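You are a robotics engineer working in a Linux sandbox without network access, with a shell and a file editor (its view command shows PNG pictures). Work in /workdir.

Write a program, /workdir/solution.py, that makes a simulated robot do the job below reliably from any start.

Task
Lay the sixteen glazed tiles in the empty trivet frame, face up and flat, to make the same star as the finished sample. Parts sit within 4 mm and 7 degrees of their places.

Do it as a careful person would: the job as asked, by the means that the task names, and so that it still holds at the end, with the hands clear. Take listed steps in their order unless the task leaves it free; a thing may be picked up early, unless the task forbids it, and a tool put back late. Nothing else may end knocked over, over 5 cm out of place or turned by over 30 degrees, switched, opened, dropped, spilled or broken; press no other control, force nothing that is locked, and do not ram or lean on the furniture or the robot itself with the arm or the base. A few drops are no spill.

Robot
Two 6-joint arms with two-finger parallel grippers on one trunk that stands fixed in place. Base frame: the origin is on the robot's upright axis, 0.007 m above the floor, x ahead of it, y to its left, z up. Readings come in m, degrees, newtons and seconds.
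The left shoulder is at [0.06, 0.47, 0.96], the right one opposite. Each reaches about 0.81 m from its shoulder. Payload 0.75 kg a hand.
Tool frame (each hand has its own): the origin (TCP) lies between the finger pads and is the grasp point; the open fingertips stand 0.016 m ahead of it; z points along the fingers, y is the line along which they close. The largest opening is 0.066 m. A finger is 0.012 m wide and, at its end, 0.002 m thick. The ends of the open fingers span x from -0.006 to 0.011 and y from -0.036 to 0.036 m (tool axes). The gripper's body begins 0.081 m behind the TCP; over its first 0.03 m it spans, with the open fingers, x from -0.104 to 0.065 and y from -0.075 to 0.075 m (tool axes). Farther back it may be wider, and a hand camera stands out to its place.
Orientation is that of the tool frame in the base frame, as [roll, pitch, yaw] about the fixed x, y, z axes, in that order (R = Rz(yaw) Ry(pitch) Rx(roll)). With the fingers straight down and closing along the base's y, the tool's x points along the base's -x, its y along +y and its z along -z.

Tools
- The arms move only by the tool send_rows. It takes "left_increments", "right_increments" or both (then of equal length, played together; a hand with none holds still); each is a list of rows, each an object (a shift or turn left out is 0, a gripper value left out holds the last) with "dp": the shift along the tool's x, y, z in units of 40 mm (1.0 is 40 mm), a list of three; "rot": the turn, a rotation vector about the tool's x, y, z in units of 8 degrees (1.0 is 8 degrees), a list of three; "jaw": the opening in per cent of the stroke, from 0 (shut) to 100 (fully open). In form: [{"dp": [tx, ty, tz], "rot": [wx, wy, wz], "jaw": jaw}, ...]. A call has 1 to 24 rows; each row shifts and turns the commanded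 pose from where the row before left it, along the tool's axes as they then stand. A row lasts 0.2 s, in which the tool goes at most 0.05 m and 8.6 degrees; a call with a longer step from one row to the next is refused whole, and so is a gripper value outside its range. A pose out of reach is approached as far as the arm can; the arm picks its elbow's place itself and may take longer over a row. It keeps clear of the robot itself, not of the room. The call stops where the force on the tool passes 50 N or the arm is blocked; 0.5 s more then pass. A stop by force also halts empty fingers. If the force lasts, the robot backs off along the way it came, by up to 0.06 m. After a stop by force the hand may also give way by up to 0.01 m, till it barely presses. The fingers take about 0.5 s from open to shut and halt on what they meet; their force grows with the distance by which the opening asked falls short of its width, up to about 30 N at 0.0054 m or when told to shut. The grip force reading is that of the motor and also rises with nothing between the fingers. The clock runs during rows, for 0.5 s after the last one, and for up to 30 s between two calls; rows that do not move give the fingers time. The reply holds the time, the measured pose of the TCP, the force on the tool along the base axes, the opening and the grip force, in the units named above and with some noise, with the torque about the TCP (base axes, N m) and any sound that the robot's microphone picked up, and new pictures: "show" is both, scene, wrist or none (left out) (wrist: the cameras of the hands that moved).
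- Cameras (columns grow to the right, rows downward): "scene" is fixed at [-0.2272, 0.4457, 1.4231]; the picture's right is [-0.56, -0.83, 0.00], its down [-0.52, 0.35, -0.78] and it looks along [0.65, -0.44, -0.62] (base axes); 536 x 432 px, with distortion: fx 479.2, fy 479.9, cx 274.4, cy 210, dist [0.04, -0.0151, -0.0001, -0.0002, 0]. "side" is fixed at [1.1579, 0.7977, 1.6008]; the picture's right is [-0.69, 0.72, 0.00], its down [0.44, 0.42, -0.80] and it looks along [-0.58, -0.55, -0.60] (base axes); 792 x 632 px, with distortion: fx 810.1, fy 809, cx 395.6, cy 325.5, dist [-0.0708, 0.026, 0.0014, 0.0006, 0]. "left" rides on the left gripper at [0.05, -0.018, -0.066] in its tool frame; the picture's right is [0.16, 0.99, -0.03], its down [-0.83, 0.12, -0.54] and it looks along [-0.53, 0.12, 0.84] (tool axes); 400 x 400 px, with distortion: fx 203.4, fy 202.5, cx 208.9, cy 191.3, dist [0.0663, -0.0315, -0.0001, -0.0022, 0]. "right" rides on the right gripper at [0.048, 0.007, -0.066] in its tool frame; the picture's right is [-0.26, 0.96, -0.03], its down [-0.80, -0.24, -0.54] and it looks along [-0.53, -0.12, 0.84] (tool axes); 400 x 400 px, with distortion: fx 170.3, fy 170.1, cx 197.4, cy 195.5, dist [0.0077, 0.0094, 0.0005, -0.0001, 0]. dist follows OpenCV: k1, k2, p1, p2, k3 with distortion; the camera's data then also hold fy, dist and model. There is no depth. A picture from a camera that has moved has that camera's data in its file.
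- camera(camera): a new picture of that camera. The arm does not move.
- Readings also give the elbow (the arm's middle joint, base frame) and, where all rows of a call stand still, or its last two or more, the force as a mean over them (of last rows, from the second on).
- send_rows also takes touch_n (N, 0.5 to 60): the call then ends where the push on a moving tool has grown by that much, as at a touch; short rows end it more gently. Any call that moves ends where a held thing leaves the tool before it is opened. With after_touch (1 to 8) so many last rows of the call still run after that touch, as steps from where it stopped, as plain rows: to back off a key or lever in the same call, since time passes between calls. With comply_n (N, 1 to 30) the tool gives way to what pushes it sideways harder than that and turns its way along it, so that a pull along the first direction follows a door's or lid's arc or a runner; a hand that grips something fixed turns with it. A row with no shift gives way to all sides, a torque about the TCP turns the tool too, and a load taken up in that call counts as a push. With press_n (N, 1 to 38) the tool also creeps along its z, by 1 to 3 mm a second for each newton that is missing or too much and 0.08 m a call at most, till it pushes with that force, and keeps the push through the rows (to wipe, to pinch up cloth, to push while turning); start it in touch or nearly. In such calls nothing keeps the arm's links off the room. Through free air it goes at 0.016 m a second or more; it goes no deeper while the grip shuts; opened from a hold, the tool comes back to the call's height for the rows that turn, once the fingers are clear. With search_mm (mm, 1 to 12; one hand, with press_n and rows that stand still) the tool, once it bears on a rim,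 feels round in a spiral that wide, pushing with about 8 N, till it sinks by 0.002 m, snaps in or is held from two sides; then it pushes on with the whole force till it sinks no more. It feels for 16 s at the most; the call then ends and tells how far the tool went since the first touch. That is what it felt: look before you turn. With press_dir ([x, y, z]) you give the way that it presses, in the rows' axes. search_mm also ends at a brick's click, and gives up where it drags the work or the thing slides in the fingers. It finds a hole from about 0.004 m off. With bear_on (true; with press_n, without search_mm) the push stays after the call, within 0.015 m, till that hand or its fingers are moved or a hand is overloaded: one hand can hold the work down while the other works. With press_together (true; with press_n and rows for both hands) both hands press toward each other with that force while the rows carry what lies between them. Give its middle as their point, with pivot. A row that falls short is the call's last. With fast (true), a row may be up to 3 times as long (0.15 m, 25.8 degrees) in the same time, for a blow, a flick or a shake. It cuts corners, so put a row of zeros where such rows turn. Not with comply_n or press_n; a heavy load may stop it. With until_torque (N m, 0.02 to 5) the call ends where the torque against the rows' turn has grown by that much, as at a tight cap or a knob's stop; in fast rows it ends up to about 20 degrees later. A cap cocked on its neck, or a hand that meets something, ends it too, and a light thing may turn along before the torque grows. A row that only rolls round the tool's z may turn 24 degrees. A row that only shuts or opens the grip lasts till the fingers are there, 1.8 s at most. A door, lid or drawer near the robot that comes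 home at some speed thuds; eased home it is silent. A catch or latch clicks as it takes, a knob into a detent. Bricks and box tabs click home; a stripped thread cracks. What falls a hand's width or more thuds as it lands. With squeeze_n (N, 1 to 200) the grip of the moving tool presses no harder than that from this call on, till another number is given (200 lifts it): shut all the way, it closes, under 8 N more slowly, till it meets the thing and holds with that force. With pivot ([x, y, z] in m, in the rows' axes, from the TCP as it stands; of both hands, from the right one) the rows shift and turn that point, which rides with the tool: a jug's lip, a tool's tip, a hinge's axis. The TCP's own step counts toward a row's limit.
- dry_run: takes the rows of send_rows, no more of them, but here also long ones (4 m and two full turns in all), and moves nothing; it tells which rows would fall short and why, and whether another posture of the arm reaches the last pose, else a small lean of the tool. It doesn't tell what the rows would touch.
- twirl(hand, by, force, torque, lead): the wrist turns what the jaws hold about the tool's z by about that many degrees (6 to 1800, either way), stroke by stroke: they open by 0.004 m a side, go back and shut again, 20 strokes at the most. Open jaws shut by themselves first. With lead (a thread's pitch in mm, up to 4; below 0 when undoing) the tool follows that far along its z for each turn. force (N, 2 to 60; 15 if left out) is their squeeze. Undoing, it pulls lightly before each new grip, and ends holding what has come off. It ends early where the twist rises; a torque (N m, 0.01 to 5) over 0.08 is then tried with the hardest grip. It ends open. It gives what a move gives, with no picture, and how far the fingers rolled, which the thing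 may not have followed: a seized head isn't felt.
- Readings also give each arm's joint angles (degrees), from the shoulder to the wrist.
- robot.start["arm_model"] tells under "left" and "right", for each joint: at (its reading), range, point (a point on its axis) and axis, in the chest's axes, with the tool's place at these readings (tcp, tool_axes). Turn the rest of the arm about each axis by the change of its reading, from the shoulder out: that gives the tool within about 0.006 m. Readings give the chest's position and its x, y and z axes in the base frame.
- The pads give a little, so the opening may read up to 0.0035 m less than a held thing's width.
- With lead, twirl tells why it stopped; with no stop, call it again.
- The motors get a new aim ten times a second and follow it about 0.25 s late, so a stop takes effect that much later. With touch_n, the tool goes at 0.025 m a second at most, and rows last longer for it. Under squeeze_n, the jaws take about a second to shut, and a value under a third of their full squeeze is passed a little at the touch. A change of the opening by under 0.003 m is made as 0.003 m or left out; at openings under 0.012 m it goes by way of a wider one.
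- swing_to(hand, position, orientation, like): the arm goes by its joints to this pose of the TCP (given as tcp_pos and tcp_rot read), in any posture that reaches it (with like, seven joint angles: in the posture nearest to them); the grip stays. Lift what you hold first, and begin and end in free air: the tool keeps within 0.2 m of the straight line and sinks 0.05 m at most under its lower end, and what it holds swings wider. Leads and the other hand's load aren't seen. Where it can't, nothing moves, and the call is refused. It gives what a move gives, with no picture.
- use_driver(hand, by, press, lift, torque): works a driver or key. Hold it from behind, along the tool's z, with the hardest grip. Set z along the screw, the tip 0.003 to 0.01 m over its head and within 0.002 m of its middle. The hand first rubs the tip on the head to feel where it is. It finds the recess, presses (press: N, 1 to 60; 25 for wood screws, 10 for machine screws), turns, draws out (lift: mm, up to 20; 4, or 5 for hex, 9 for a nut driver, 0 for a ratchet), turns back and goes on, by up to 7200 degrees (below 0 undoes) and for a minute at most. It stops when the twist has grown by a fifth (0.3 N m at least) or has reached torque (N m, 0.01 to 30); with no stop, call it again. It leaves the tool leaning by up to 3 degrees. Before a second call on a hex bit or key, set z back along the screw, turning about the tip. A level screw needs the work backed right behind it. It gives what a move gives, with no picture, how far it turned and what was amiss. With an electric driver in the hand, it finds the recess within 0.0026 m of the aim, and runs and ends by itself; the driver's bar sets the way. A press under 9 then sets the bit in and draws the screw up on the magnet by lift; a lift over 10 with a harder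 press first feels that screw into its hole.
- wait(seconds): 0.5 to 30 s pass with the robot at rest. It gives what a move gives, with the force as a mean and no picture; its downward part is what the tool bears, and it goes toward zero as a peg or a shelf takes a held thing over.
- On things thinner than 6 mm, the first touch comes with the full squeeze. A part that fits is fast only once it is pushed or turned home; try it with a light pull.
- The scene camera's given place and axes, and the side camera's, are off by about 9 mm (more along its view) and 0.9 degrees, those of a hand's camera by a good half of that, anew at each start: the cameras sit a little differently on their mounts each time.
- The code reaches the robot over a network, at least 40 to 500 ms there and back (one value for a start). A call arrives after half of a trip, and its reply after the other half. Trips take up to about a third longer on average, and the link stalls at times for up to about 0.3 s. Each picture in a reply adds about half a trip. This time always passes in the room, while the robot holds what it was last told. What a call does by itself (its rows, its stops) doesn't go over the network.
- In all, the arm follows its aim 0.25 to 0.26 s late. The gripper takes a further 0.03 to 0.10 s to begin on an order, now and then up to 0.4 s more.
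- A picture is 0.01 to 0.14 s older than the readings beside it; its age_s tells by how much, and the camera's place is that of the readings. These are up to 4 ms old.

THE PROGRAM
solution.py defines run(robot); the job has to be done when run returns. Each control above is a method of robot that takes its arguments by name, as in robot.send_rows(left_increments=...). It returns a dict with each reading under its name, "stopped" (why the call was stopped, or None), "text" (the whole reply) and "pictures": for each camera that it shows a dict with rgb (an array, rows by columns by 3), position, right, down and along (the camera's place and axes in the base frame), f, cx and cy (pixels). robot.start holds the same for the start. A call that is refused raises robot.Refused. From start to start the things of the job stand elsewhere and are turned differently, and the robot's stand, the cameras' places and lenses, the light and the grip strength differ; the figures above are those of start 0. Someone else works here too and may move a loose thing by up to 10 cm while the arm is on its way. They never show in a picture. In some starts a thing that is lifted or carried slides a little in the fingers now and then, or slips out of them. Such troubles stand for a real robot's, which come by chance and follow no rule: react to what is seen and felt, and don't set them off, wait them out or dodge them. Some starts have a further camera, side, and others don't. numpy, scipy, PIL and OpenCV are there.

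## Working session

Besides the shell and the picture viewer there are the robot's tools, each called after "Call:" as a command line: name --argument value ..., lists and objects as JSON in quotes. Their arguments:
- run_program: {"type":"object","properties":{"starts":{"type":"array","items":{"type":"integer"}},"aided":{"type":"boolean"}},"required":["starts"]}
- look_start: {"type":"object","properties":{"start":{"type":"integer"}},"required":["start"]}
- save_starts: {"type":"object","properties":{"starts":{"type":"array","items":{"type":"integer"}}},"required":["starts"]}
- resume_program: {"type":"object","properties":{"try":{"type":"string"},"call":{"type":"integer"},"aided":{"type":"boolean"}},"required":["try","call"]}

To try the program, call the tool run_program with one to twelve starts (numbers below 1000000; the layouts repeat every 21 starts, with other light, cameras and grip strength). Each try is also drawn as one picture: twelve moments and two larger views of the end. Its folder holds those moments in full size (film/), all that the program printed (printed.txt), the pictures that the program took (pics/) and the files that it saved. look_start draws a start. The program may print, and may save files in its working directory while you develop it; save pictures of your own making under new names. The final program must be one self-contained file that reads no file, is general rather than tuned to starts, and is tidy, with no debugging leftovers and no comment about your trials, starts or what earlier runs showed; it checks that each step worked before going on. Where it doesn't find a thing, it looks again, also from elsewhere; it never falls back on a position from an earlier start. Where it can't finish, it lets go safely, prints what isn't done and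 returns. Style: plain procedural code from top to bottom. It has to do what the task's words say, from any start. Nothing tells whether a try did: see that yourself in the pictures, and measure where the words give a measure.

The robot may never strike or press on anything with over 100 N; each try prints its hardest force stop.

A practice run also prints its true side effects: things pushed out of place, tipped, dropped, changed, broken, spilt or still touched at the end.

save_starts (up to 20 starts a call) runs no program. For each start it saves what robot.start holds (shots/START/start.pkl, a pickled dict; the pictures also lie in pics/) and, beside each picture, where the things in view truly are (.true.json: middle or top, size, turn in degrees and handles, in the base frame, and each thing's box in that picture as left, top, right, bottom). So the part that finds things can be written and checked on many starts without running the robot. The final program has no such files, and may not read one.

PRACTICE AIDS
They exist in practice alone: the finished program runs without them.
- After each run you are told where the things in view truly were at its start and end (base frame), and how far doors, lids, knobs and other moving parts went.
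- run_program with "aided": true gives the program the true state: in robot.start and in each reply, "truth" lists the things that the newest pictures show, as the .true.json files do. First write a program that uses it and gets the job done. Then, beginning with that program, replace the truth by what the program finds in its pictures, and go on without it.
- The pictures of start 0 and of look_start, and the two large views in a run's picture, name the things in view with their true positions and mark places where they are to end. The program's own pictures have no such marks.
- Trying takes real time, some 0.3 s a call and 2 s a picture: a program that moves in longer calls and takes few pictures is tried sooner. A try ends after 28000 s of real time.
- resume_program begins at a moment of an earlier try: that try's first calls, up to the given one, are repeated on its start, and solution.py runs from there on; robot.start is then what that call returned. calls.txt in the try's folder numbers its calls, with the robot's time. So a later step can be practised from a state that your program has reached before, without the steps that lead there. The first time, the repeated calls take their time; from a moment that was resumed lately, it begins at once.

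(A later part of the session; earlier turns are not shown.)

```bash
cd /workdir && ls && cat mk.sh && cat src/a_base.py
```

```text
Ts7.pkl
X.pkl
__pycache__
dev.py
ed.py
exp
geo.py
kin.pkl
ld.py
mk.sh
mo.py
mont.py
pics
runs
shots
solution.py
src
start0
t1.py
t10.py
t11.py
t12.py
t13.py
t14.py
t15.py
t16.py
t17.py
t18.py
t19.py
t2.py
t20.py
t21.py
t3.py
t4.py
t5.py
t6.py
t7.py
t8.py
t9.py
v
vis.py
#!/bin/bash
cd /workdir
if [ "$1" = final ]; then cat src/[a-y]_*.py | grep -v '#DBG' > solution.py; else cat src/[a-z]_*.py > solution.py; fi
cat src/[a-z]_*.py > dev.py
python3 -m py_compile solution.py && wc -l solution.py
"""Lay the sixteen glazed tiles in the trivet frame so that they repeat the sample's star.

Lengths are in metres, angles in degrees, and poses are 4 x 4 matrices.  The pose of a tile or
of a frame sits in the middle of its top face, with x toward a corner (a diamond's sharp one).
The sixteen slots are numbered round the frame: even ones take diamonds, odd ones squares.
"""
from collections import Counter
from itertools import product

import cv2
import numpy as np
from numpy.linalg import inv, norm
from scipy.optimize import least_squares, linear_sum_assignment
from scipy.spatial.transform import Rotation

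# The arms.  Joints: waist, shoulder, elbow, forearm roll, wrist pitch, wrist roll.
SHOULDER = np.array([0.06, 0.47, 0.96])
UPPER_ARM = np.array([0.0595, 0.0, 0.3])
FOREARM = 0.3
HAND = 0.1998
JOINT_LOW = np.array([-120.0, -100.0, 22.0, -174.8, 8.0, -174.8])
JOINT_HIGH = np.array([120.0, 69.8, 175.0, 174.8, 125.0, 174.8])
JOINT_MARGIN = np.array([3.0, 1.3, 5.0, 5.0, 4.0, 1.3])
PARKED = np.array([24.0, -11.0, 104.0, 0.0, 87.0, 0.0])
# First guess of how far a joint's aim must lie from its goal, going down and going up.
JOINT_LAG = np.array([[-0.16, -2.3, -0.8, -0.18, -0.27, -0.17], [0.17, -0.4, -0.12, 0.18, 0.2, 0.2]])

# The gripper, in tool axes: corners of a fingertip and how its edges run back toward the wrist.
STROKE = 0.066
FINGER_TIP = np.array([[0.0091, 0.002, 0.016], [0.0091, 0.0, 0.016],
                       [-0.0007, 0.0, 0.016], [-0.0007, 0.002, 0.016]])
FINGER_RUN = np.array([[0.2, 0.436, -1.0], [0.2, 0.098, -1.0],
                       [-0.358, 0.098, -1.0], [-0.358, 0.436, -1.0]])
PINCH = np.array([0.0035, 0.0, 0.016])
BODY = np.array(list(product((-0.1, 0.0, 0.065), (-0.075, 0.0, 0.075), (-0.093, -0.2))))

# The trivet at nominal size; the cameras measure the scale that goes with these.
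FRAME_RADIUS = 0.125
FRAME_HEIGHT = 0.0178
MARK_RADIUS = 0.0985
PITCH = 0.0414
THICKNESS = 0.0139
PROUD = 0.0045
BEVEL = 0.0007
GLAZE_DEPTH = 0.002
POW = 1
EPS = 0
WIDTH = {"square": 0.0405, "diamond": 0.0282}
HALF_ANGLE = {"square": 45.0, "diamond": 22.5}

# For each glaze: its hue, and the mix of red, green and blue in which it stands out despite glare.
HUE = {"red": 7, "yellow": 42, "green": 155, "blue": 232}
CONTRAST = {"red": (0.55, -0.55, 0.0), "yellow": (0.15, 0.45, -0.6), "green": (-0.8, 0.8, 0.0),
            "blue": (-0.25, -0.25, 0.5), "white": (0.0, 0.2, 0.2)}

GRIP_DEPTH = 0.007
job = {}


class Stuck(Exception):
    """The job cannot go on."""


# ---------------------------------------------------------------------------- geometry

def about_z(angle):
    c, s = np.cos(np.radians(angle)), np.sin(np.radians(angle))
    return np.array([[c, -s, 0], [s, c, 0], [0, 0, 1]])


def about_y(angle):
    c, s = np.cos(np.radians(angle)), np.sin(np.radians(angle))
    return np.array([[c, 0, s], [0, 1, 0], [-s, 0, c]])


def rigid(rotation, place):
    pose = np.eye(4)
    pose[:3, :3], pose[:3, 3] = rotation, place
    return pose


def level(place, yaw=0.0):
    return rigid(about_z(yaw), place)


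def motion(change):
    """The pose of a shift (three values) and a rotation vector (three more)."""
    return rigid(cv2.Rodrigues(np.radians(change[3:6]))[0], change[:3])


def apply(pose, points):
    return points @ pose[:3, :3].T + pose[:3, 3]


def raised(pose, height):
    return level((0, 0, height)) @ pose


def bearing(vector):
    return np.degrees(np.arctan2(vector[1], vector[0]))


def slope(pose):
    return np.degrees(np.arccos(np.clip(pose[2, 2], -1, 1)))


def solve(misfit, spread, start=None):
    """Robust least squares; the unknowns are expected within about `spread` of zero."""
    def residuals(values):
        return np.r_[np.arcsinh(misfit(values * spread)), values]
    spread = np.array(spread, float)
    first = np.zeros(len(spread)) if start is None else start / spread
    return least_squares(residuals, first, method="lm", ftol=1e-5).x * spread


def sized(length):
    return length * job["scale"]


def marks():
    """The eight white marks on a frame's rim."""
    angles = np.arange(8) * np.pi / 4
    return sized(MARK_RADIUS) * np.c_[np.cos(angles), np.sin(angles), np.zeros(8)]


def corners(shape):
    half, angle = sized(WIDTH[shape]) / 2, np.radians(HALF_ANGLE[shape])
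    x, y = half / np.sin(angle), half / np.cos(angle)
    return np.array([[x, 0, 0], [0, y, 0], [-x, 0, 0], [0, -y, 0]])


def outside(tile, points):
    """How far points lie outside a tile's outline."""
    x, y, _ = np.abs(apply(inv(tile["pose"]), points)).T
    angle = np.radians(HALF_ANGLE[tile["shape"]])
    return x * np.sin(angle) + y * np.cos(angle) - sized(WIDTH[tile["shape"]]) / 2


def slot_shape(slot):
    return "square" if slot % 2 else "diamond"


def slot_pose(slot):
    """Where a slot's tile belongs, in the frame's axes."""
    radius = PITCH * (1 + np.sqrt(0.5) if slot % 2 else np.cos(np.pi / 8))
    return level((0, 0, 0), 22.5 * slot) @ level(sized(np.array([radius, 0, PROUD])))


def mat_height():
    return job["frame"][2, 3] - sized(FRAME_HEIGHT)


# ---------------------------------------------------------------------------- the arms

def forward(arm, joints):
    upper = about_z(-arm["side"] * joints[0]) @ about_y(joints[1])
    lower = upper @ about_y(joints[2])
    tool = (lower @ about_z(-arm["side"] * joints[3]) @ about_y(joints[4])
            @ about_z(-arm["side"] * joints[5]))
    wrist = arm["shoulder"] + upper @ UPPER_ARM + FOREARM * lower[:, 2]
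    return rigid(tool, wrist + HAND * tool[:, 2])


def inverse(arm, pose):
    """Joints for a pose; out of reach, the elbow comes out straighter than its limit."""
    wrist = pose[:3, 3] - HAND * pose[:3, 2] - arm["shoulder"]
    span, upper = norm(wrist), norm(UPPER_ARM)
    crook = bearing(UPPER_ARM[[2, 0]])
    cosines = [(upper ** 2 + span ** 2 - FOREARM ** 2) / (2 * upper * span),
               (span ** 2 - upper ** 2 - FOREARM ** 2) / (2 * upper * FOREARM), wrist[2] / span]
    lift, bend, lean = np.degrees(np.arccos(np.clip(cosines, -1, 1)))
    rest = (about_z(bearing(wrist)) @ about_y(lean - lift + bend)).T @ pose[:3, :3]
    return np.array([-arm["side"] * bearing(wrist), lean - lift - crook, bend + crook,
                     -arm["side"] * bearing(rest[:, 2]), slope(rest),
                     -arm["side"] * bearing(rest[2] * [-1, 1, 0])])


def tool_pose(arm, joints):
    """Where the tool truly is when the motors read these angles."""
    return forward(arm, joints + arm["offsets"]) @ arm["tool_error"]


def joints_for(arm, pose):
    return inverse(arm, pose @ inv(arm["tool_error"])) - arm["offsets"]


def read_pose(arm):
    turn = Rotation.from_euler("xyz", job["reading"][arm["name"] + "_tcp_rot"], degrees=True)
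    return rigid(turn.as_matrix(), job["reading"][arm["name"] + "_tcp_pos"])


def read_joints(arm):
    return inverse(arm, read_pose(arm))


def read_opening(arm):
    return job["reading"][arm["name"] + "_gripper_width"]


def tool_now(arm):
    return tool_pose(arm, read_joints(arm))


def within_limits(joints, margin=JOINT_MARGIN):
    return bool(np.all((joints > JOINT_LOW + margin) & (joints < JOINT_HIGH - margin)))


def leaning(heading, tilt):
    """The tool's axes with the fingers tilted toward `heading` and the camera on top."""
    return about_z(heading) @ about_y(180 - tilt) @ about_z(180)


def finger(side, opening, back):
    """The corners of a finger's cross-section, `back` from its tip."""
    return (FINGER_TIP + back * FINGER_RUN + [0, opening / 2, 0]) * [1, side, 1]


def swing(arm, joints):
    joints = np.clip(joints, JOINT_LOW, JOINT_HIGH)
    pose = forward(arm, joints)
    turn = Rotation.from_matrix(pose[:3, :3]).as_euler("xyz", degrees=True)
    job["reading"] = job["robot"].swing_to(
        hand=arm["name"], position=pose[:3, 3].tolist(), orientation=turn.tolist(),
        like=np.insert(joints, 2, 0.0).tolist())
    arm["aim"] = joints
    if job["reading"]["stopped"]: dbg("STOPPED", job["reading"]["stopped"])  #DBG


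def set_opening(arm, opening):
    rows = [{"jaw": float(np.clip(100 * opening / STROKE, 0, 100))}, {"dp": [0, 0, 0]}]
    job["reading"] = job["robot"].send_rows(**{arm["name"] + "_increments": rows})


def park(arm):
    if not np.array_equal(arm["aim"], PARKED):
        swing(arm, PARKED)


def lag(arm, joints, way):
    """How far the aim must lead for the soft joints to come to rest at `joints`."""
    lead = arm["lag"].mean(0) + way * (arm["lag"][1] - arm["lag"][0]) / 2
    upper, lower = np.radians([joints[1] + 11, joints[1] + joints[2]])
    lead[1] *= max(0.75 * np.sin(upper) + 0.4 * np.sin(lower), 0.2)
    return lead


def step(arm, pose):
    """A short, straight move through free air that allows for the joints' sag and friction."""
    now, goal = read_joints(arm), joints_for(arm, pose)
    way = np.clip((goal - now) / 0.2, -1, 1)
    taut = now + lag(arm, now, 0.6 * way)
    if np.max((taut - arm["aim"]) * way) > 0.9:
        swing(arm, taut)
    swing(arm, goal + lag(arm, goal, way))
    arm["bias"] = np.clip(goal - read_joints(arm), -0.6, 0.6)
    trace("step", arm, now=now, goal=goal, way=way, miss=goal - read_joints(arm), aim=arm["aim"], err=(tool_now(arm) - pose)[:3, 3])  #DBG
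    arm["lag"] += 0.08 * arm["bias"] * np.array([way == -1, way == 1])


def miss(arm, joints, pose):
    """The way from the fingertips at these joint angles to those of a pose."""
    return apply(pose, PINCH) - apply(tool_pose(arm, joints), PINCH)


def creep(arm, pose):
    """A fine move of the fingertips that only shifts the aim; gives the way still left."""
    now, aim = read_joints(arm), forward(arm, arm["aim"])
    low, high = (lag(arm, now, way) + arm["bias"] for way in (-1, 1))
    for _ in range(80):
        joints = inverse(arm, aim)
        rest = np.clip(now, joints - high, joints - low)
        aim[:3, 3] += 0.5 * miss(arm, rest, pose)
    swing(arm, joints)
    arm["bias"] = np.clip(arm["bias"] + 0.8 * (rest - read_joints(arm)), -0.6, 0.6)
    trace("creep", arm, now=now, goal=rest, way=0, miss=rest - read_joints(arm), aim=arm["aim"], err=-miss(arm, read_joints(arm), pose), rot=diff(pose, tool_now(arm))[3:])  #DBG
    return miss(arm, read_joints(arm), pose)


def settle(arm, pose, tolerance):
    """Come down onto a pose from just above it till the fingertips are that close."""
    step(arm, raised(pose, 0.007))
    for height in (0.003, 0.0015, 0.001, 0.0005, 0):
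        if norm(creep(arm, raised(pose, height))[:2]) < tolerance and height < 0.002:
            return


def route(arm, start, end, margin=0.0):
    """Poses along the straight way between two poses, or None if the arm cannot follow it."""
    turn = Rotation.from_matrix(end[:3, :3] @ start[:3, :3].T).as_rotvec()
    shift = end[:3, 3] - start[:3, 3]
    count = 1 + int(max(norm(shift) / 0.08, norm(turn) / 0.4))
    poses = [rigid(cv2.Rodrigues(share * turn)[0] @ start[:3, :3], start[:3, 3] + share * shift)
             for share in np.linspace(0, 1, count + 1)]
    joints = np.array([joints_for(arm, pose) for pose in poses])
    if within_limits(joints[1:], margin) and np.abs(np.diff(joints, axis=0)).max() < 45:
        return poses[1:]
    return None


def travel(arm, pose):
    """Bring the empty hand to a pose in free air, with the other arm out of the way."""
    for other in job["arms"]:
        if other is not arm:
            park(other)
    poses = route(arm, tool_now(arm), pose)
    if poses is None:
        park(arm)
        poses = [raised(pose, 0.02), pose]
    for waypoint in poses:
        goal = joints_for(arm, waypoint)
        swing(arm, goal + lag(arm, goal, np.sign(goal - read_joints(arm))))
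```

```bash
cd /workdir && cat src/b_vision.py
```

```text
# ---------------------------------------------------------------------------- pictures

def look(arm):
    picture = job["robot"].camera(camera=arm["name"])["pictures"][arm["name"]]
    view = dict(picture, arm=arm, joints=read_joints(arm), opening=read_opening(arm))
    keep(view)  #DBG
    return view


def given_camera(picture):
    axes = np.array([picture["right"], picture["down"], picture["along"]]).T
    return rigid(Rotation.from_matrix(axes).as_matrix(), picture["position"])


def camera(view):
    return tool_pose(view["arm"], view["joints"]) @ view["arm"]["mount"]


def project(view, points):
    """Pixels of points given in the camera's axes."""
    depth = np.maximum(points[..., 2], 1e-3)
    x, y = points[..., 0] / depth, points[..., 1] / depth
    k1, k2, p1, p2, k3 = view["dist"]
    r2 = np.minimum(x * x + y * y, 2.6)
    gain = 1 + r2 * (k1 + r2 * (k2 + r2 * k3))
    u = x * gain + 2 * p1 * x * y + p2 * (r2 + 2 * x * x)
    v = y * gain + 2 * p2 * x * y + p1 * (r2 + 2 * y * y)
    return np.stack([view["cx"] + view["f"] * u, view["cy"] + view["fy"] * v], -1)


def rays(view, pixels):
    lens = np.array([[view["f"], 0, view["cx"]], [0, view["fy"], view["cy"]], [0, 0, 1]])
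    flat = cv2.undistortPoints(np.array(pixels, float)[:, None], lens, np.array(view["dist"]))
    return np.c_[flat[:, 0], np.ones(len(flat))]


def sample(image, pixels, method=cv2.INTER_CUBIC):
    pixels = np.clip(pixels, -10, 2000).astype("f4")
    return cv2.remap(image, pixels[..., 0], pixels[..., 1], method)


def clear_mask(view, load=()):
    """1 where the picture shows the room rather than the fingers or the corners in `load`."""
    mask = np.ones(view["rgb"].shape[:2], "u1")
    solids = [np.vstack([finger(side, view["opening"], back) for back in (0, 0.03, 0.05, 0.06)])
              for side in (1, -1)]
    for solid in solids + list(load):
        pixels = project(view, apply(inv(view["arm"]["mount"]), solid))
        cv2.fillConvexPoly(mask, cv2.convexHull(np.clip(pixels, -3000, 3000).astype("i4")), 0)
    return cv2.erode(mask, np.ones((7, 7)), borderValue=0)


def balanced(view):
    """The picture in linear light, with the grey mat at 1 in every channel."""
    grey = view["arm"]["grey"]
    return np.minimum((view["rgb"] / 255.0) ** 2.2 / grey, 1 / grey.max()).astype("f4")


def falling_edges(image, pixels, normals, reach):
    """Along each normal: where the image falls most steeply, and by how much over a pixel."""
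    steps = np.arange(-reach - 1, reach + 1.01, 0.25)
    profiles = sample(image, pixels[:, None] + steps[:, None] * normals[:, None])
    falls = profiles[:, :-4] - profiles[:, 4:]
    best = np.clip(falls.argmax(1), 2, falls.shape[1] - 3)
    before, peak, after = (falls[np.arange(len(best)), best + k] for k in (-2, 0, 2))
    nudge = 0.25 * np.clip((before - after) / np.minimum(before - 2 * peak + after, -1e-6), -2, 2)
    found = pixels + (steps[best + 2] + nudge)[:, None] * normals
    return found, peak * (peak >= np.maximum(before, after))


def fit_outline(sights, spread, reaches):
    """Move an outline onto the edges in some pictures.

    Each sight is (view, image, mask, pose in the camera's axes, line segments).  Returns the
    motion in the outline's own axes, and the share of its visible length that lies on an edge.
    """
    def misfit(change):
        return np.concatenate([
            ((project(view, apply(pose @ motion(change), points)) - found) * normals).sum(1)
            for view, pose, points, found, normals in edges]) + change[6]

    change, shares = np.zeros(7), np.linspace(0.1, 0.9, 20)[:, None, None]
    for reach in reaches:
        edges, visible = [], 0
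        for view, image, mask, pose, segments in sights:
            points, ahead = (np.vstack(segments[:, 0] * (1 - share) + segments[:, 1] * share)
                             for share in (shares, shares + 0.01))
            pixels = project(view, apply(pose @ motion(change), points))
            along = project(view, apply(pose @ motion(change), ahead)) - pixels
            normals = along[:, ::-1] * [-1, 1] / (norm(along, axis=1)[:, None] + 1e-9)
            found, fall = falling_edges(image, pixels, normals, reach)
            seen = sample(mask, pixels[None], cv2.INTER_NEAREST)[0] > 0
            good = seen & (fall > 0.03)
            edges.append((view, pose, points[good], found[good], normals[good]))
            visible += seen.sum()
        change = solve(lambda values: misfit(values) * 2 / reach, np.r_[spread, 0.5], change)
    job["swell"], job["rms"] = change[6], np.sqrt(np.mean(np.r_[0, np.minimum(misfit(change) ** 2, 1)]))  #DBG
    return motion(change), np.sum(np.abs(misfit(change)) < 1) / max(visible, 0.6 * len(points))


def fit_mount(arm, views):
    """Find how the camera truly sits on the hand from the outline of the open fingers."""
    image = np.mean([np.clip(view["rgb"].max(2), 40, 140) for view in views], 0).astype("f4")
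    segments = []
    for side in (1, -1):
        tip, root = (finger(side, views[0]["opening"], back) for back in (0, 0.045))
        segments += [pair[::side] for pair in ((root[0], tip[0]), tip[1:3], (tip[2], root[2]))]
    sight = (views[0], -image / 100, np.ones(image.shape, "u1"), np.eye(4),
             apply(inv(arm["mount"]), np.array(segments)))
    change, support = fit_outline([sight], [0.006] * 3 + [0.3] * 3, (36, 20, 10, 5, 2, 1))
    dbg("mount", arm["name"], change[:3, 3] * 1000, support, job["swell"], job["rms"])  #DBG
    if support < 0.5:
        raise Stuck("the %s camera does not show its fingers clearly" % arm["name"])
    arm["mount"] = arm["mount"] @ inv(change)


# ---------------------------------------------------------------------------- finding frames

def bright_spots(rgb):
    """Small pale spots with a dark ring round them, as rows of column, row and radius."""
    image = cv2.GaussianBlur(rgb.min(2).astype("f4"), (0, 0), 0.7)
    found = []
    for radius in (34, 27, 21, 16, 12, 9, 7, 5, 4):
        y, x = np.mgrid[-radius:radius + 1, -radius:radius + 1]
        rim = cv2.dilate(image, (np.abs(np.hypot(x, y) - radius) < 0.6).astype("u1"),
                         borderValue=255)
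        core = cv2.GaussianBlur(image, (0, 0), radius / 4.5)
        score = (core - rim) / (core + 20)
        peaks = (score > 0.17) & (core > 55) & (core == cv2.dilate(core, np.ones((5, 5))))
        for v, u in zip(*np.nonzero(peaks)):
            share = (image[v + y, u + x] - rim[v, u]) / (core[v, u] - rim[v, u])
            weight = np.clip(share - 0.1, 0, 0.7) * (np.hypot(x, y) < radius) / 0.7
            found.append((score[v, u], u + np.average(x, weights=weight),
                          v + np.average(y, weights=weight), np.sqrt(weight.sum() / np.pi)))
    spots = []
    for _, u, v, radius in sorted(found, reverse=True):
        if all(np.hypot(u - spot[0], v - spot[1]) > spot[2] + 2 for spot in spots):
            spots.append((u, v, radius))
    return np.array(spots[:50])


def find_rings(view):
    """Poses, in the camera's axes, of all rings of marks that show five marks or more."""
    spots, ring = bright_spots(view["rgb"]), marks()
    if len(spots) < 5:
        return []
    pixels, radii = spots[:, :2], spots[:, 2]
    flat = rays(view, pixels)[:, :2]
    guesses = []
    for middle, radius in enumerate(radii):
        apart = norm(pixels - pixels[middle], axis=1)
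        near = [k for k in apart.argsort()
                if 0.5 < radii[k] / radius < 2 and 4 < apart[k] / radius < 26][:8]
        for first, last in product(near, near):
            _, turns, places = cv2.solveP3P(ring[:3], flat[[first, middle, last]], np.eye(3),
                                            None, cv2.SOLVEPNP_AP3P)
            for turn, place in zip(turns, places):
                pose = rigid(cv2.Rodrigues(turn)[0], place.ravel())
                if first != last and pose[:3, 2] @ pose[:3, 3] < 0:
                    gaps = norm(project(view, apply(pose, ring))[:, None] - pixels, axis=2)
                    fit = 1 - (gaps.min(1) / (0.1 * min(apart[first], apart[last]))) ** 2
                    guesses.append((np.clip(fit, 0, 1).sum(), pose, fit > 0, gaps.argmin(1)))
    poses, used = [], set()
    for _, pose, hit, nearest in sorted(guesses, key=lambda guess: -guess[0]):
        if len(set(nearest[hit])) < 5 or used & set(nearest[hit]):
            continue
        pose, error = fit_points(view, pose, ring[hit], pixels[nearest[hit]], [0.1] * 3 + [30] * 3)
        if error < 0.7:
            used |= set(nearest[hit])
            poses.append(pose)
    return poses


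def fit_points(view, pose, points, pixels, spread):
    """Adjust a pose in the camera's axes till its points fall on their pixels."""
    def misfit(change):
        return (project(view, apply(pose @ motion(change), points)) - pixels).ravel()
    change = solve(lambda values: misfit(values) / 0.25, spread)
    return pose @ motion(change), np.percentile(np.abs(misfit(change)), 75)


def measure_marks(view, pose, load=()):
    """The numbers and exact pixels of the marks that show whole where `pose` expects them."""
    y, x = np.mgrid[-1:1:57j, -1:1:57j]
    disc = np.hypot(x, y) < 1
    grid = sized(0.015) * np.c_[x[disc], y[disc], 0 * x[disc]]
    rim = np.hypot(x, y)[disc] > 0.92
    image, mask = view["rgb"][..., 1:].mean(2).astype("f4"), clear_mask(view, load)
    numbers, places = [], []
    for number, mark in enumerate(marks()):
        pixels = project(view, apply(pose, mark + grid))[None]
        patch = sample(image, pixels)[0]
        dark, pale = np.percentile(patch, [45, 94])
        if sample(mask, pixels, cv2.INTER_NEAREST)[0, ~rim].mean() < 0.95 or pale < 1.2 * dark + 10:
            continue
        weight = np.clip(2.5 * (patch - dark) / (pale - dark) - 0.75, 0, 1)
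        if 0.12 < weight.mean() < 0.36 and weight[rim].mean() < 0.01:
            numbers.append(number)
            places.append(mark + np.average(grid, 0, weight))
    return numbers, project(view, apply(pose, np.reshape(places, (-1, 3))))


def find_frame(view, eye):
    """The level ring of marks in a picture, numbered like the frame as last known, or None."""
    for ring in find_rings(view):
        pose = eye @ ring
        if slope(pose) < 16:
            turn = bearing(job["frame"][:, 0]) - bearing(pose[:, 0])
            return pose @ level((0, 0, 0), 45 * round(turn / 45))
    return None


def locate_frame(view, load=()):
    """The frame's pose as this arm sees it from here, or None; the known pose follows it."""
    eye = camera(view)
    for search in (False, True):
        guess = find_frame(view, eye) if search else job["frame"]
        if guess is None:
            break
        pose = inv(eye) @ level([*guess[:2, 3], job["frame"][2, 3]], bearing(guess[:, 0]))
        numbers, pixels = measure_marks(view, pose, load)
        pose, error = fit_points(view, pose, marks()[numbers], pixels,
                                 (0.005, 0.005, 0.0008, 0.2, 0.2, 3)) if numbers else (pose, 9)
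        dbg("  frame", len(numbers), "%.2f" % error, diff(job["frame"], eye @ pose), quiet=True)  #DBG
        if len(numbers) >= 2 and error < 0.6:
            pose = eye @ pose
            job["frame"] = level([*pose[:2, 3], job["frame"][2, 3]], bearing(pose[:, 0]))
            return pose
    return None


# ---------------------------------------------------------------------------- finding tiles

def glaze(view, shape, pose):
    """The name of the colour on a tile's face, given in the camera's axes; None if hidden."""
    a, b = np.mgrid[-0.35:0.35:9j, -0.35:0.35:9j].reshape(2, -1, 1)
    outline = corners(shape)
    pixels = project(view, apply(pose, (a + b) * outline[0] + (a - b) * outline[1]))[None]
    seen = sample(clear_mask(view), pixels, cv2.INTER_NEAREST) > 0
    if seen.mean() < 0.5:
        return None
    colour = np.percentile(sample(balanced(view), pixels)[seen], 30, axis=0)
    hue, saturation, _ = cv2.cvtColor(colour.astype("f4")[None, None], cv2.COLOR_RGB2HSV)[0, 0]
    job["hsv"] = (hue, saturation, _)  #DBG
    if saturation < 0.3:
        return "white"
    return min(HUE, key=lambda name: abs((hue - HUE[name] + 180) % 360 - 180))


def fit_tile(tile, sightings, spread, reaches):
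    """Fit a tile's glazed edge to (view, expected pose) pairs; gives motion and support."""
    outline, sights = corners(tile["shape"]), []
    for view, pose in sightings:
        pose = inv(camera(view)) @ pose
        sides = np.stack([outline, np.roll(outline, -1, 0)], 1)
        facing = np.cross(sides[:, 1] - outline, inv(pose)[:3, 3] - outline)[:, 2] < 0
        sides[:, :, 2] -= np.where(facing, GLAZE_DEPTH, BEVEL)[:, None]
        image = (balanced(view) + EPS) ** POW / POW @ np.array(CONTRAST[tile["colour"]], "f4")
        sights.append((view, image, clear_mask(view), pose, sides))
    return fit_outline(sights, spread, reaches)


def match_shape(points):
    """The tile shape and level pose that fit a patch's outline, with its misfit."""
    area = cv2.contourArea(points[:, :2].astype("f4"))
    matches = []
    for shape, angle in HALF_ANGLE.items():
        yaws = np.arange(0, 180, 2.0)
        turns = np.radians(yaws[:, None] + [90 - angle, 90 + angle])
        normals = np.stack([np.cos(turns), np.sin(turns)], -1)
        low, high = np.percentile(normals @ points[:, :2].T, [4, 96], axis=2)
        best = (high - low).sum(1).argmin()
        widths = (high - low)[best]
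        fill = area * np.sin(np.radians(2 * angle)) / (widths.prod() + 1e-9)
        middle = np.linalg.solve(normals[best], (high + low)[best] / 2)
        misfit = np.abs(widths / sized(WIDTH[shape]) - 1).max() + abs(1 - fill)
        matches.append((misfit, shape, level([*middle, points[0, 2]], yaws[best])))
    return min(matches, key=lambda match: match[0])


def find_tiles(view, height):
    """All tiles whose whole glazed face shows in a picture at about that height."""
    eye, image, mask = camera(view), balanced(view), clear_mask(view)
    image = cv2.GaussianBlur(image, (0, 0), 0.8)
    signals = [image @ np.array(CONTRAST[name], "f4") for name in HUE] + [0.4 * image.min(2) - 0.3]
    matches = []
    for signal, threshold in product(signals, (0.2, 0.33, 0.5, 0.7, 0.9)):
        patches = cv2.morphologyEx((signal > threshold) * mask, cv2.MORPH_OPEN, np.ones((3, 3)))
        for contour in cv2.findContours(patches, cv2.RETR_LIST, cv2.CHAIN_APPROX_NONE)[0]:
            if 120 < cv2.contourArea(contour) < 20000:
                lines = rays(view, contour[:, 0]) @ eye[:3, :3].T
                if np.all(lines[:, 2] < -0.45 * norm(lines, axis=1)):
                    points = eye[:3, 3] + lines * (height - eye[2, 3]) / lines[:, 2:]
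                    matches.append(match_shape(points))
    tiles = []
    for misfit, shape, pose in sorted(matches, key=lambda match: match[0]):
        if misfit > 0.35 or any(outside(tile, pose[:3, 3]) < 0 for tile in tiles):
            continue
        tile = {"shape": shape, "colour": glaze(view, shape, inv(eye) @ pose)}
        if tile["colour"]:
            change, support = fit_tile(tile, [(view, pose)], (0.004, 0.004, 0.0005, 0.3, 0.3, 8),
                                       (4, 2, 1.5))
            if support > 0.7:
                tiles.append(dict(tile, pose=pose @ change))
                tiles[-1].update(misfit=misfit, support=support, swell=job["swell"], rms=job["rms"], hsv=job["hsv"])  #DBG
    return tiles
```

```bash
cd /workdir && cat src/c_survey.py src/d_plan.py
```

```text
# ---------------------------------------------------------------------------- first look round

def look_at(arm, point, distance, turn, tilt):
    """A picture of a point, with the hand turned inward of the arm's line by `turn`."""
    toward = (point - arm["shoulder"]) * [1, 1, 0]
    axes = leaning(bearing(toward) - arm["side"] * turn, tilt)
    sight = apply(arm["mount"], distance * np.array([0, -0.25, 0.97]))
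    pose = rigid(axes, point - axes @ sight)
    for _ in range(25):
        if within_limits(joints_for(arm, raised(pose, 0.02))) and body_clearance(pose) > 0.02:
            travel(arm, pose)
            return look(arm)
        pose[:3, 3] -= 0.01 * toward / norm(toward)
    return None


def take_views(arm, plans):
    """Pictures of points ahead of the frame's middle and to this arm's side of it."""
    for ahead, aside, *stance in plans:
        view = look_at(arm, job["frame"][:3, 3] + [ahead, arm["side"] * aside, 0], *stance)
        if view:
            yield view


def get_ready(robot):
    job.update(robot=robot, reading=robot.start, scale=1.0, sample=None, arms=[], pattern=[],
               loose=[], laid={}, frame=level((0.48, 0, 0.78)))
    for name, side in (("left", 1), ("right", -1)):
        arm = {"name": name, "side": side, "shoulder": SHOULDER * [1, side, 1], "aim": None,
               "offsets": np.zeros(6), "tool_error": np.eye(4), "lag": JOINT_LAG.copy()}
        arm["mount"] = inv(read_pose(arm)) @ given_camera(robot.start["pictures"][name])
        job["arms"].append(arm)
    for arm in job["arms"]:
        pose = read_pose(arm)
        swing(arm, inverse(arm, raised(pose, max(1.1 - pose[2, 3], 0))))
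        park(arm)
        set_opening(arm, STROKE)


def search_frame():
    """Look round from above, starting where the frame is expected, till it is found."""
    for ahead, aside in ((0, 0), (-0.1, 0.12), (0.1, 0.12), (0, 0.25)):
        for arm in job["arms"]:
            for view in take_views(arm, [(ahead, aside, 0.34, -20, 25)]):
                pose = find_frame(view, camera(view))
                if pose is not None:
                    return level(pose[:3, 3], bearing(pose[:, 0]))
    raise Stuck("the empty frame is nowhere to be seen")


def calibrate(views):
    """Fit both arms' joint errors, the frame's pose and the scale to the marks in many views."""
    def errors(values):
        job["frame"] = first @ level(values[:3], values[3])
        job["scale"] = 1 + values[4]
        for arm, own in zip(job["arms"], values[5:].reshape(2, 12)):
            arm["offsets"], arm["tool_error"] = own[:6], motion(own[6:])
        return [project(view, apply(inv(camera(view)) @ job["frame"], marks()[numbers])) - pixels
                for view, numbers, pixels in seen]

    spread = [0.05, 0.05, 0.05, 10, 0.06] + 2 * ([2, 1, 1, 3, 3, 3] + [0.0007] * 3 + [0.3] * 3)
    first, values = job["frame"], None
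    poses = [find_frame(view, camera(view)) for view in views]
    rings = [None if pose is None else inv(camera(view)) @ pose for view, pose in zip(views, poses)]
    for noise in (8, 2, 0.4, 0.4):
        seen = [(view, *measure_marks(view, ring))
                for view, ring in zip(views, rings) if ring is not None]
        seen = [entry for entry in seen if entry[1]]
        if not seen:
            return False
        values = solve(lambda trial: np.concatenate(errors(trial)).ravel() / noise, spread, values)
        agreeing = Counter(entry[0]["arm"]["name"] for entry, error in zip(seen, errors(values))
                           if len(error) >= 3 and np.abs(error).mean() < 0.8)
        if noise < 8:
            rings = [inv(camera(view)) @ job["frame"] for view in views]
    dbg("calib", job["frame"][:3, 3] * 1000, values[4] * 100, *values[5:].reshape(2, 12) * ([1] * 6 + [1000] * 3 + [1] * 3), " ".join("%d:%.2f" % (len(e), np.sqrt((e ** 2).mean())) for e in errors(values)))  #DBG
    return all(agreeing[arm["name"]] >= 5 for arm in job["arms"])


def measure_grey(arm, views):
    """How the grey mat round the frame comes out in this arm's camera."""
    ring = np.vstack([1.55 * marks() @ about_z(angle) for angle in range(0, 45, 3)])
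    colours = []
    for view in views:
        pixels = project(view, apply(inv(camera(view)) @ job["frame"], ring))[None]
        seen = sample(clear_mask(view), pixels, cv2.INTER_NEAREST) > 0
        colours += list(sample(cv2.blur(view["rgb"], (5, 5)), pixels)[seen] / 255.0)
    colours = np.array(colours)
    typical = norm(colours - np.median(colours, 0), axis=1).argsort()[:len(colours) // 2]
    arm["grey"] = np.median(colours[typical], 0) ** 2.2


FRAME_VIEWS = [(0, 0, 0.3, -20, 25), (0, 0, 0.18, -15, 38), (0, 0, 0.2, -60, 15),
               (0, 0.1, 0.26, -50, 30), (0, 0, 0.2, 60, 32), (0, 0, 0.19, 15, 12),
               (0, 0, 0.23, 20, 40)]
TILE_VIEWS = [(0.06, 0.17, 0.26, 45, 25), (0.05, 0.24, 0.25, 15, 20), (-0.07, 0.2, 0.25, 20, 12)]
WIDE_VIEWS = [(-0.17, 0.05, 0.27, 20, 15), (-0.12, 0.3, 0.33, -20, 10), (0.03, 0.36, 0.33, -25, 15),
              (0.2, 0.27, 0.33, -15, 30), (0.08, 0, 0.27, -20, 30)]


def survey():
    """Find the frame, calibrate both arms on it and note the loose tiles."""
    for _ in range(3):
        job["frame"], views = search_frame(), {}
        for arm in job["arms"]:
            views[arm["name"]] = list(take_views(arm, FRAME_VIEWS + TILE_VIEWS))
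            fit_mount(arm, views[arm["name"]])
        if calibrate(sum(views.values(), [])):
            for arm in job["arms"]:
                measure_grey(arm, views[arm["name"]])
                for view in views[arm["name"]]:
                    note_tiles(view)
            return
    raise Stuck("the views of the frame do not agree")


def note_tiles(view):
    """Enter the tiles in a picture in the list of loose ones, and return them."""
    tiles = [tile for tile in find_tiles(view, mat_height() + sized(THICKNESS))
             if norm((tile["pose"] - job["frame"])[:2, 3]) > sized(FRAME_RADIUS)]
    job["loose"] = tiles + [old for old in job["loose"] if all(
        norm((old["pose"] - tile["pose"])[:2, 3]) > 0.025 for tile in tiles)]
    return tiles


def read_sample():
    """Find the finished sample on its stand and read the colour in each of its slots."""
    for plan, arm in product([(0.25, 0, 0.4, -30, 70), (0.25, 0.1, 0.45, -15, 62),
                              (0.25, -0.1, 0.42, -20, 75)], job["arms"]):
        view = look_at(arm, job["frame"][:3, 3] + [plan[0], arm["side"] * plan[1], 0.06], *plan[2:])
        for ring in find_rings(view) if view else []:
            pose = camera(view) @ ring
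            if slope(pose) < 16:
                continue
            turn = bearing(job["frame"][:, 0]) - bearing(-pose[:, 2]) + bearing(pose[2])
            ring = ring @ level((0, 0, 0), 45 * round(turn / 45))
            pattern = [glaze(view, slot_shape(slot), ring @ slot_pose(slot)) for slot in range(16)]
            dbg("sample", pose[:3, 3] - job["frame"][:3, 3], pose[:3, 2], pattern)  #DBG
            if all(pattern):
                job.update(sample=pose, pattern=pattern)
                return
    raise Stuck("the sample's pattern cannot be read")


# ---------------------------------------------------------------------------- choosing moves

TILTS = (12, 18, 24, 30, 34, 38)
# A square at the edge of reach may be set down inward and askew by this much, then pushed home.
SHORTFALLS = [(0, 0)] + list(product((0.003, 0.012, 0.022, 0.035), (0, 5, -5)))


def bench():
    """Level axes on the mat under the sample's middle, with x pointing away from the robot."""
    return level([*job["sample"][:2, 3], mat_height()], bearing(-job["sample"][:, 2]))


def body_clearance(pose):
    """The gap between the gripper's body and the work, the sample or the robot's platform."""
    points = apply(pose, BODY)
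    gaps = [points[:, 2] - job["frame"][2, 3] - PROUD,
            np.maximum(points[:, 0] - 0.18, points[:, 2] - 0.84)]
    if job["sample"] is not None:
        x, y, z = apply(inv(bench()), np.vstack([points, apply(pose, PINCH)])).T
        gaps.append(np.max([-x - 0.09 + 0.4 * z, np.abs(y) - 0.135, z - 0.26], 0))
    return min(gap.min() for gap in gaps)


def strain(arm, pose):
    """How awkward a pose near the table is for an arm: infinite where it cannot be taken."""
    joints = joints_for(arm, pose)
    if not (within_limits(joints) and within_limits(joints_for(arm, raised(pose, 0.04)))):
        return np.inf
    gap = body_clearance(pose)
    if gap < 0.005:
        return np.inf
    return (20 / (joints[2] - 11)) ** 2 + (12 / joints[4]) ** 2 + (0.01 / gap) ** 2


def grips(shape):
    """Tool poses, in a tile's axes, that pinch the upper half of two opposite sides."""
    angle = HALF_ANGLE[shape]
    for tilt, heading in product(TILTS, (angle, -angle, 180 + angle, 180 - angle)):
        axes = leaning(heading, tilt)
        lowest = (FINGER_TIP @ axes.T)[:, 2].min()
        yield rigid(axes, [*-(axes @ PINCH)[:2], -GRIP_DEPTH - lowest])


def symmetries(shape):
    return [level((0, 0, 0), yaw) for yaw in range(0, 360, 90 if shape == "square" else 180)]


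def open_width(tile):
    return sized(WIDTH[tile["shape"]]) + 0.01


def free_gap(points, ignored):
    """The least distance from these points to the frame or a loose tile, seen from above."""
    gaps = [outside(tile, points) for tile in job["loose"] if tile is not ignored]
    gaps.append(norm(points[:, :2] - job["frame"][:2, 3], axis=1) - sized(FRAME_RADIUS))
    return np.min(gaps)


def pick_costs(arm, tile, ignored=None):
    """For each grip, the cost of taking or leaving a tile where it lies."""
    tips = np.vstack([finger(side, open_width(tile), back)
                      for side, back in product((1, -1), (0, 0.01))])
    costs = []
    for grip in grips(tile["shape"]):
        pose = tile["pose"] @ grip
        cost = strain(arm, pose)
        if cost < np.inf:
            cost += 1500 * max(0.004 - free_gap(apply(pose, tips), ignored or tile), 0)
        costs.append(cost)
    return costs


def slot_options(arm, slot):
    """For each grip, the ways to set a tile into a slot, as (cost, pose in the frame's axes)."""
    shape, options = slot_shape(slot), []
    for grip in grips(shape):
        options.append([])
        for symmetry in symmetries(shape):
            for inward, askew in SHORTFALLS if shape == "square" else SHORTFALLS[:1]:
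                target = slot_pose(slot) @ level((-inward, 0, 0), askew) @ symmetry
                cost = strain(arm, job["frame"] @ target @ grip)
                if cost < np.inf:
                    options[-1].append((cost + (2 + 100 * inward if inward else 0), target))
                    break
    return options


def carrying(pose, grip):
    """The tool's pose when a tile that belongs at `pose` hangs just clear of everything."""
    top = job["frame"][2, 3] + sized(PROUD + THICKNESS) + 0.012
    return level([*pose[:2, 3], top], bearing(pose[:, 0])) @ grip


def best_move(arm, tile, picks, options):
    """The cheapest way for an arm to bring a tile to one of the targets, or None."""
    moves = [(first + second, grip, target)
             for grip, first, targets in zip(grips(tile["shape"]), picks, options)
             for second, target in targets if first + second < np.inf]
    for cost, grip, target in sorted(moves, key=lambda move: move[0]):
        if route(arm, carrying(tile["pose"], grip), carrying(job["frame"] @ target, grip), 1.0):
            return {"cost": cost, "arm": arm, "tile": tile, "grip": grip, "target": target}
    return None


def cheapest(moves):
    return min(filter(None, moves), key=lambda move: move["cost"], default=None)


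def relay_move(tile, options):
    """A move to a free spot before the frame, from which an arm can reach the tile's slot."""
    moves = []
    for aside in (0, 0.09, -0.09, 0.18, -0.18):
        spot = job["frame"][:3, 3] + bench()[:3, :3] @ [-0.2, aside, 0]
        for yaw in range(0, 180, 15):
            pose = level([*spot[:2], mat_height() + sized(THICKNESS)], yaw)
            if free_gap(apply(pose, corners(tile["shape"])), tile) < 0.02:
                continue
            moved = dict(tile, pose=pose)
            onward = cheapest(best_move(arm, moved, pick_costs(arm, moved, tile), targets)
                              for arm, targets in zip(job["arms"], options))
            for arm, symmetry in product(job["arms"] if onward else [], symmetries(tile["shape"])):
                costs = pick_costs(arm, dict(tile, pose=pose @ symmetry), tile)
                target = inv(job["frame"]) @ pose @ symmetry
                moves.append(best_move(arm, tile, pick_costs(arm, tile),
                                       [[(cost + onward["cost"], target)] for cost in costs]))
        if cheapest(moves):
            break
    return cheapest(moves)


def kind(tile):
    return tile["shape"], tile["colour"]


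def slot_kind(slot):
    return slot_shape(slot), job["pattern"][slot]


def open_slots():
    return [slot for slot in range(16) if slot not in job["laid"]]


def next_move():
    """Share the loose tiles out among the open slots and choose what to do first.

    Squares go first, the hardest to reach before the others; the diamonds follow side by side.
    """
    slots, tiles, arms = open_slots(), job["loose"], job["arms"]
    options = [[slot_options(arm, slot) for arm in arms] for slot in slots]
    picks = [[pick_costs(arm, tile) for arm in arms] for tile in tiles]
    costs, moves = np.full((len(slots), len(tiles)), 1000.0), {}
    for row, column in np.ndindex(costs.shape):
        if kind(tiles[column]) == slot_kind(slots[row]):
            move = cheapest(map(best_move, arms, [tiles[column]] * 2, picks[column], options[row]))
            moves[row, column], costs[row, column] = move, move["cost"] if move else 12

    def urgency(pair):
        slot = slots[pair[0]]
        if slot % 2:
            return 100 + min([cost for own in options[pair[0]] for ways in own for cost, _ in ways],
                             default=0)
        beside = sum((slot + turn) % 16 in job["laid"] for turn in (2, -2))
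        return 20 * (beside > 0) - costs[pair]

    pairs = [pair for pair in zip(*linear_sum_assignment(costs)) if pair in moves]
    for row, column in sorted(pairs, key=urgency, reverse=True):
        if moves[row, column]:
            return dict(moves[row, column], slot=slots[row])
        move = relay_move(tiles[column], options[row])
        if move:
            return dict(move, slot=None)
    return None
```

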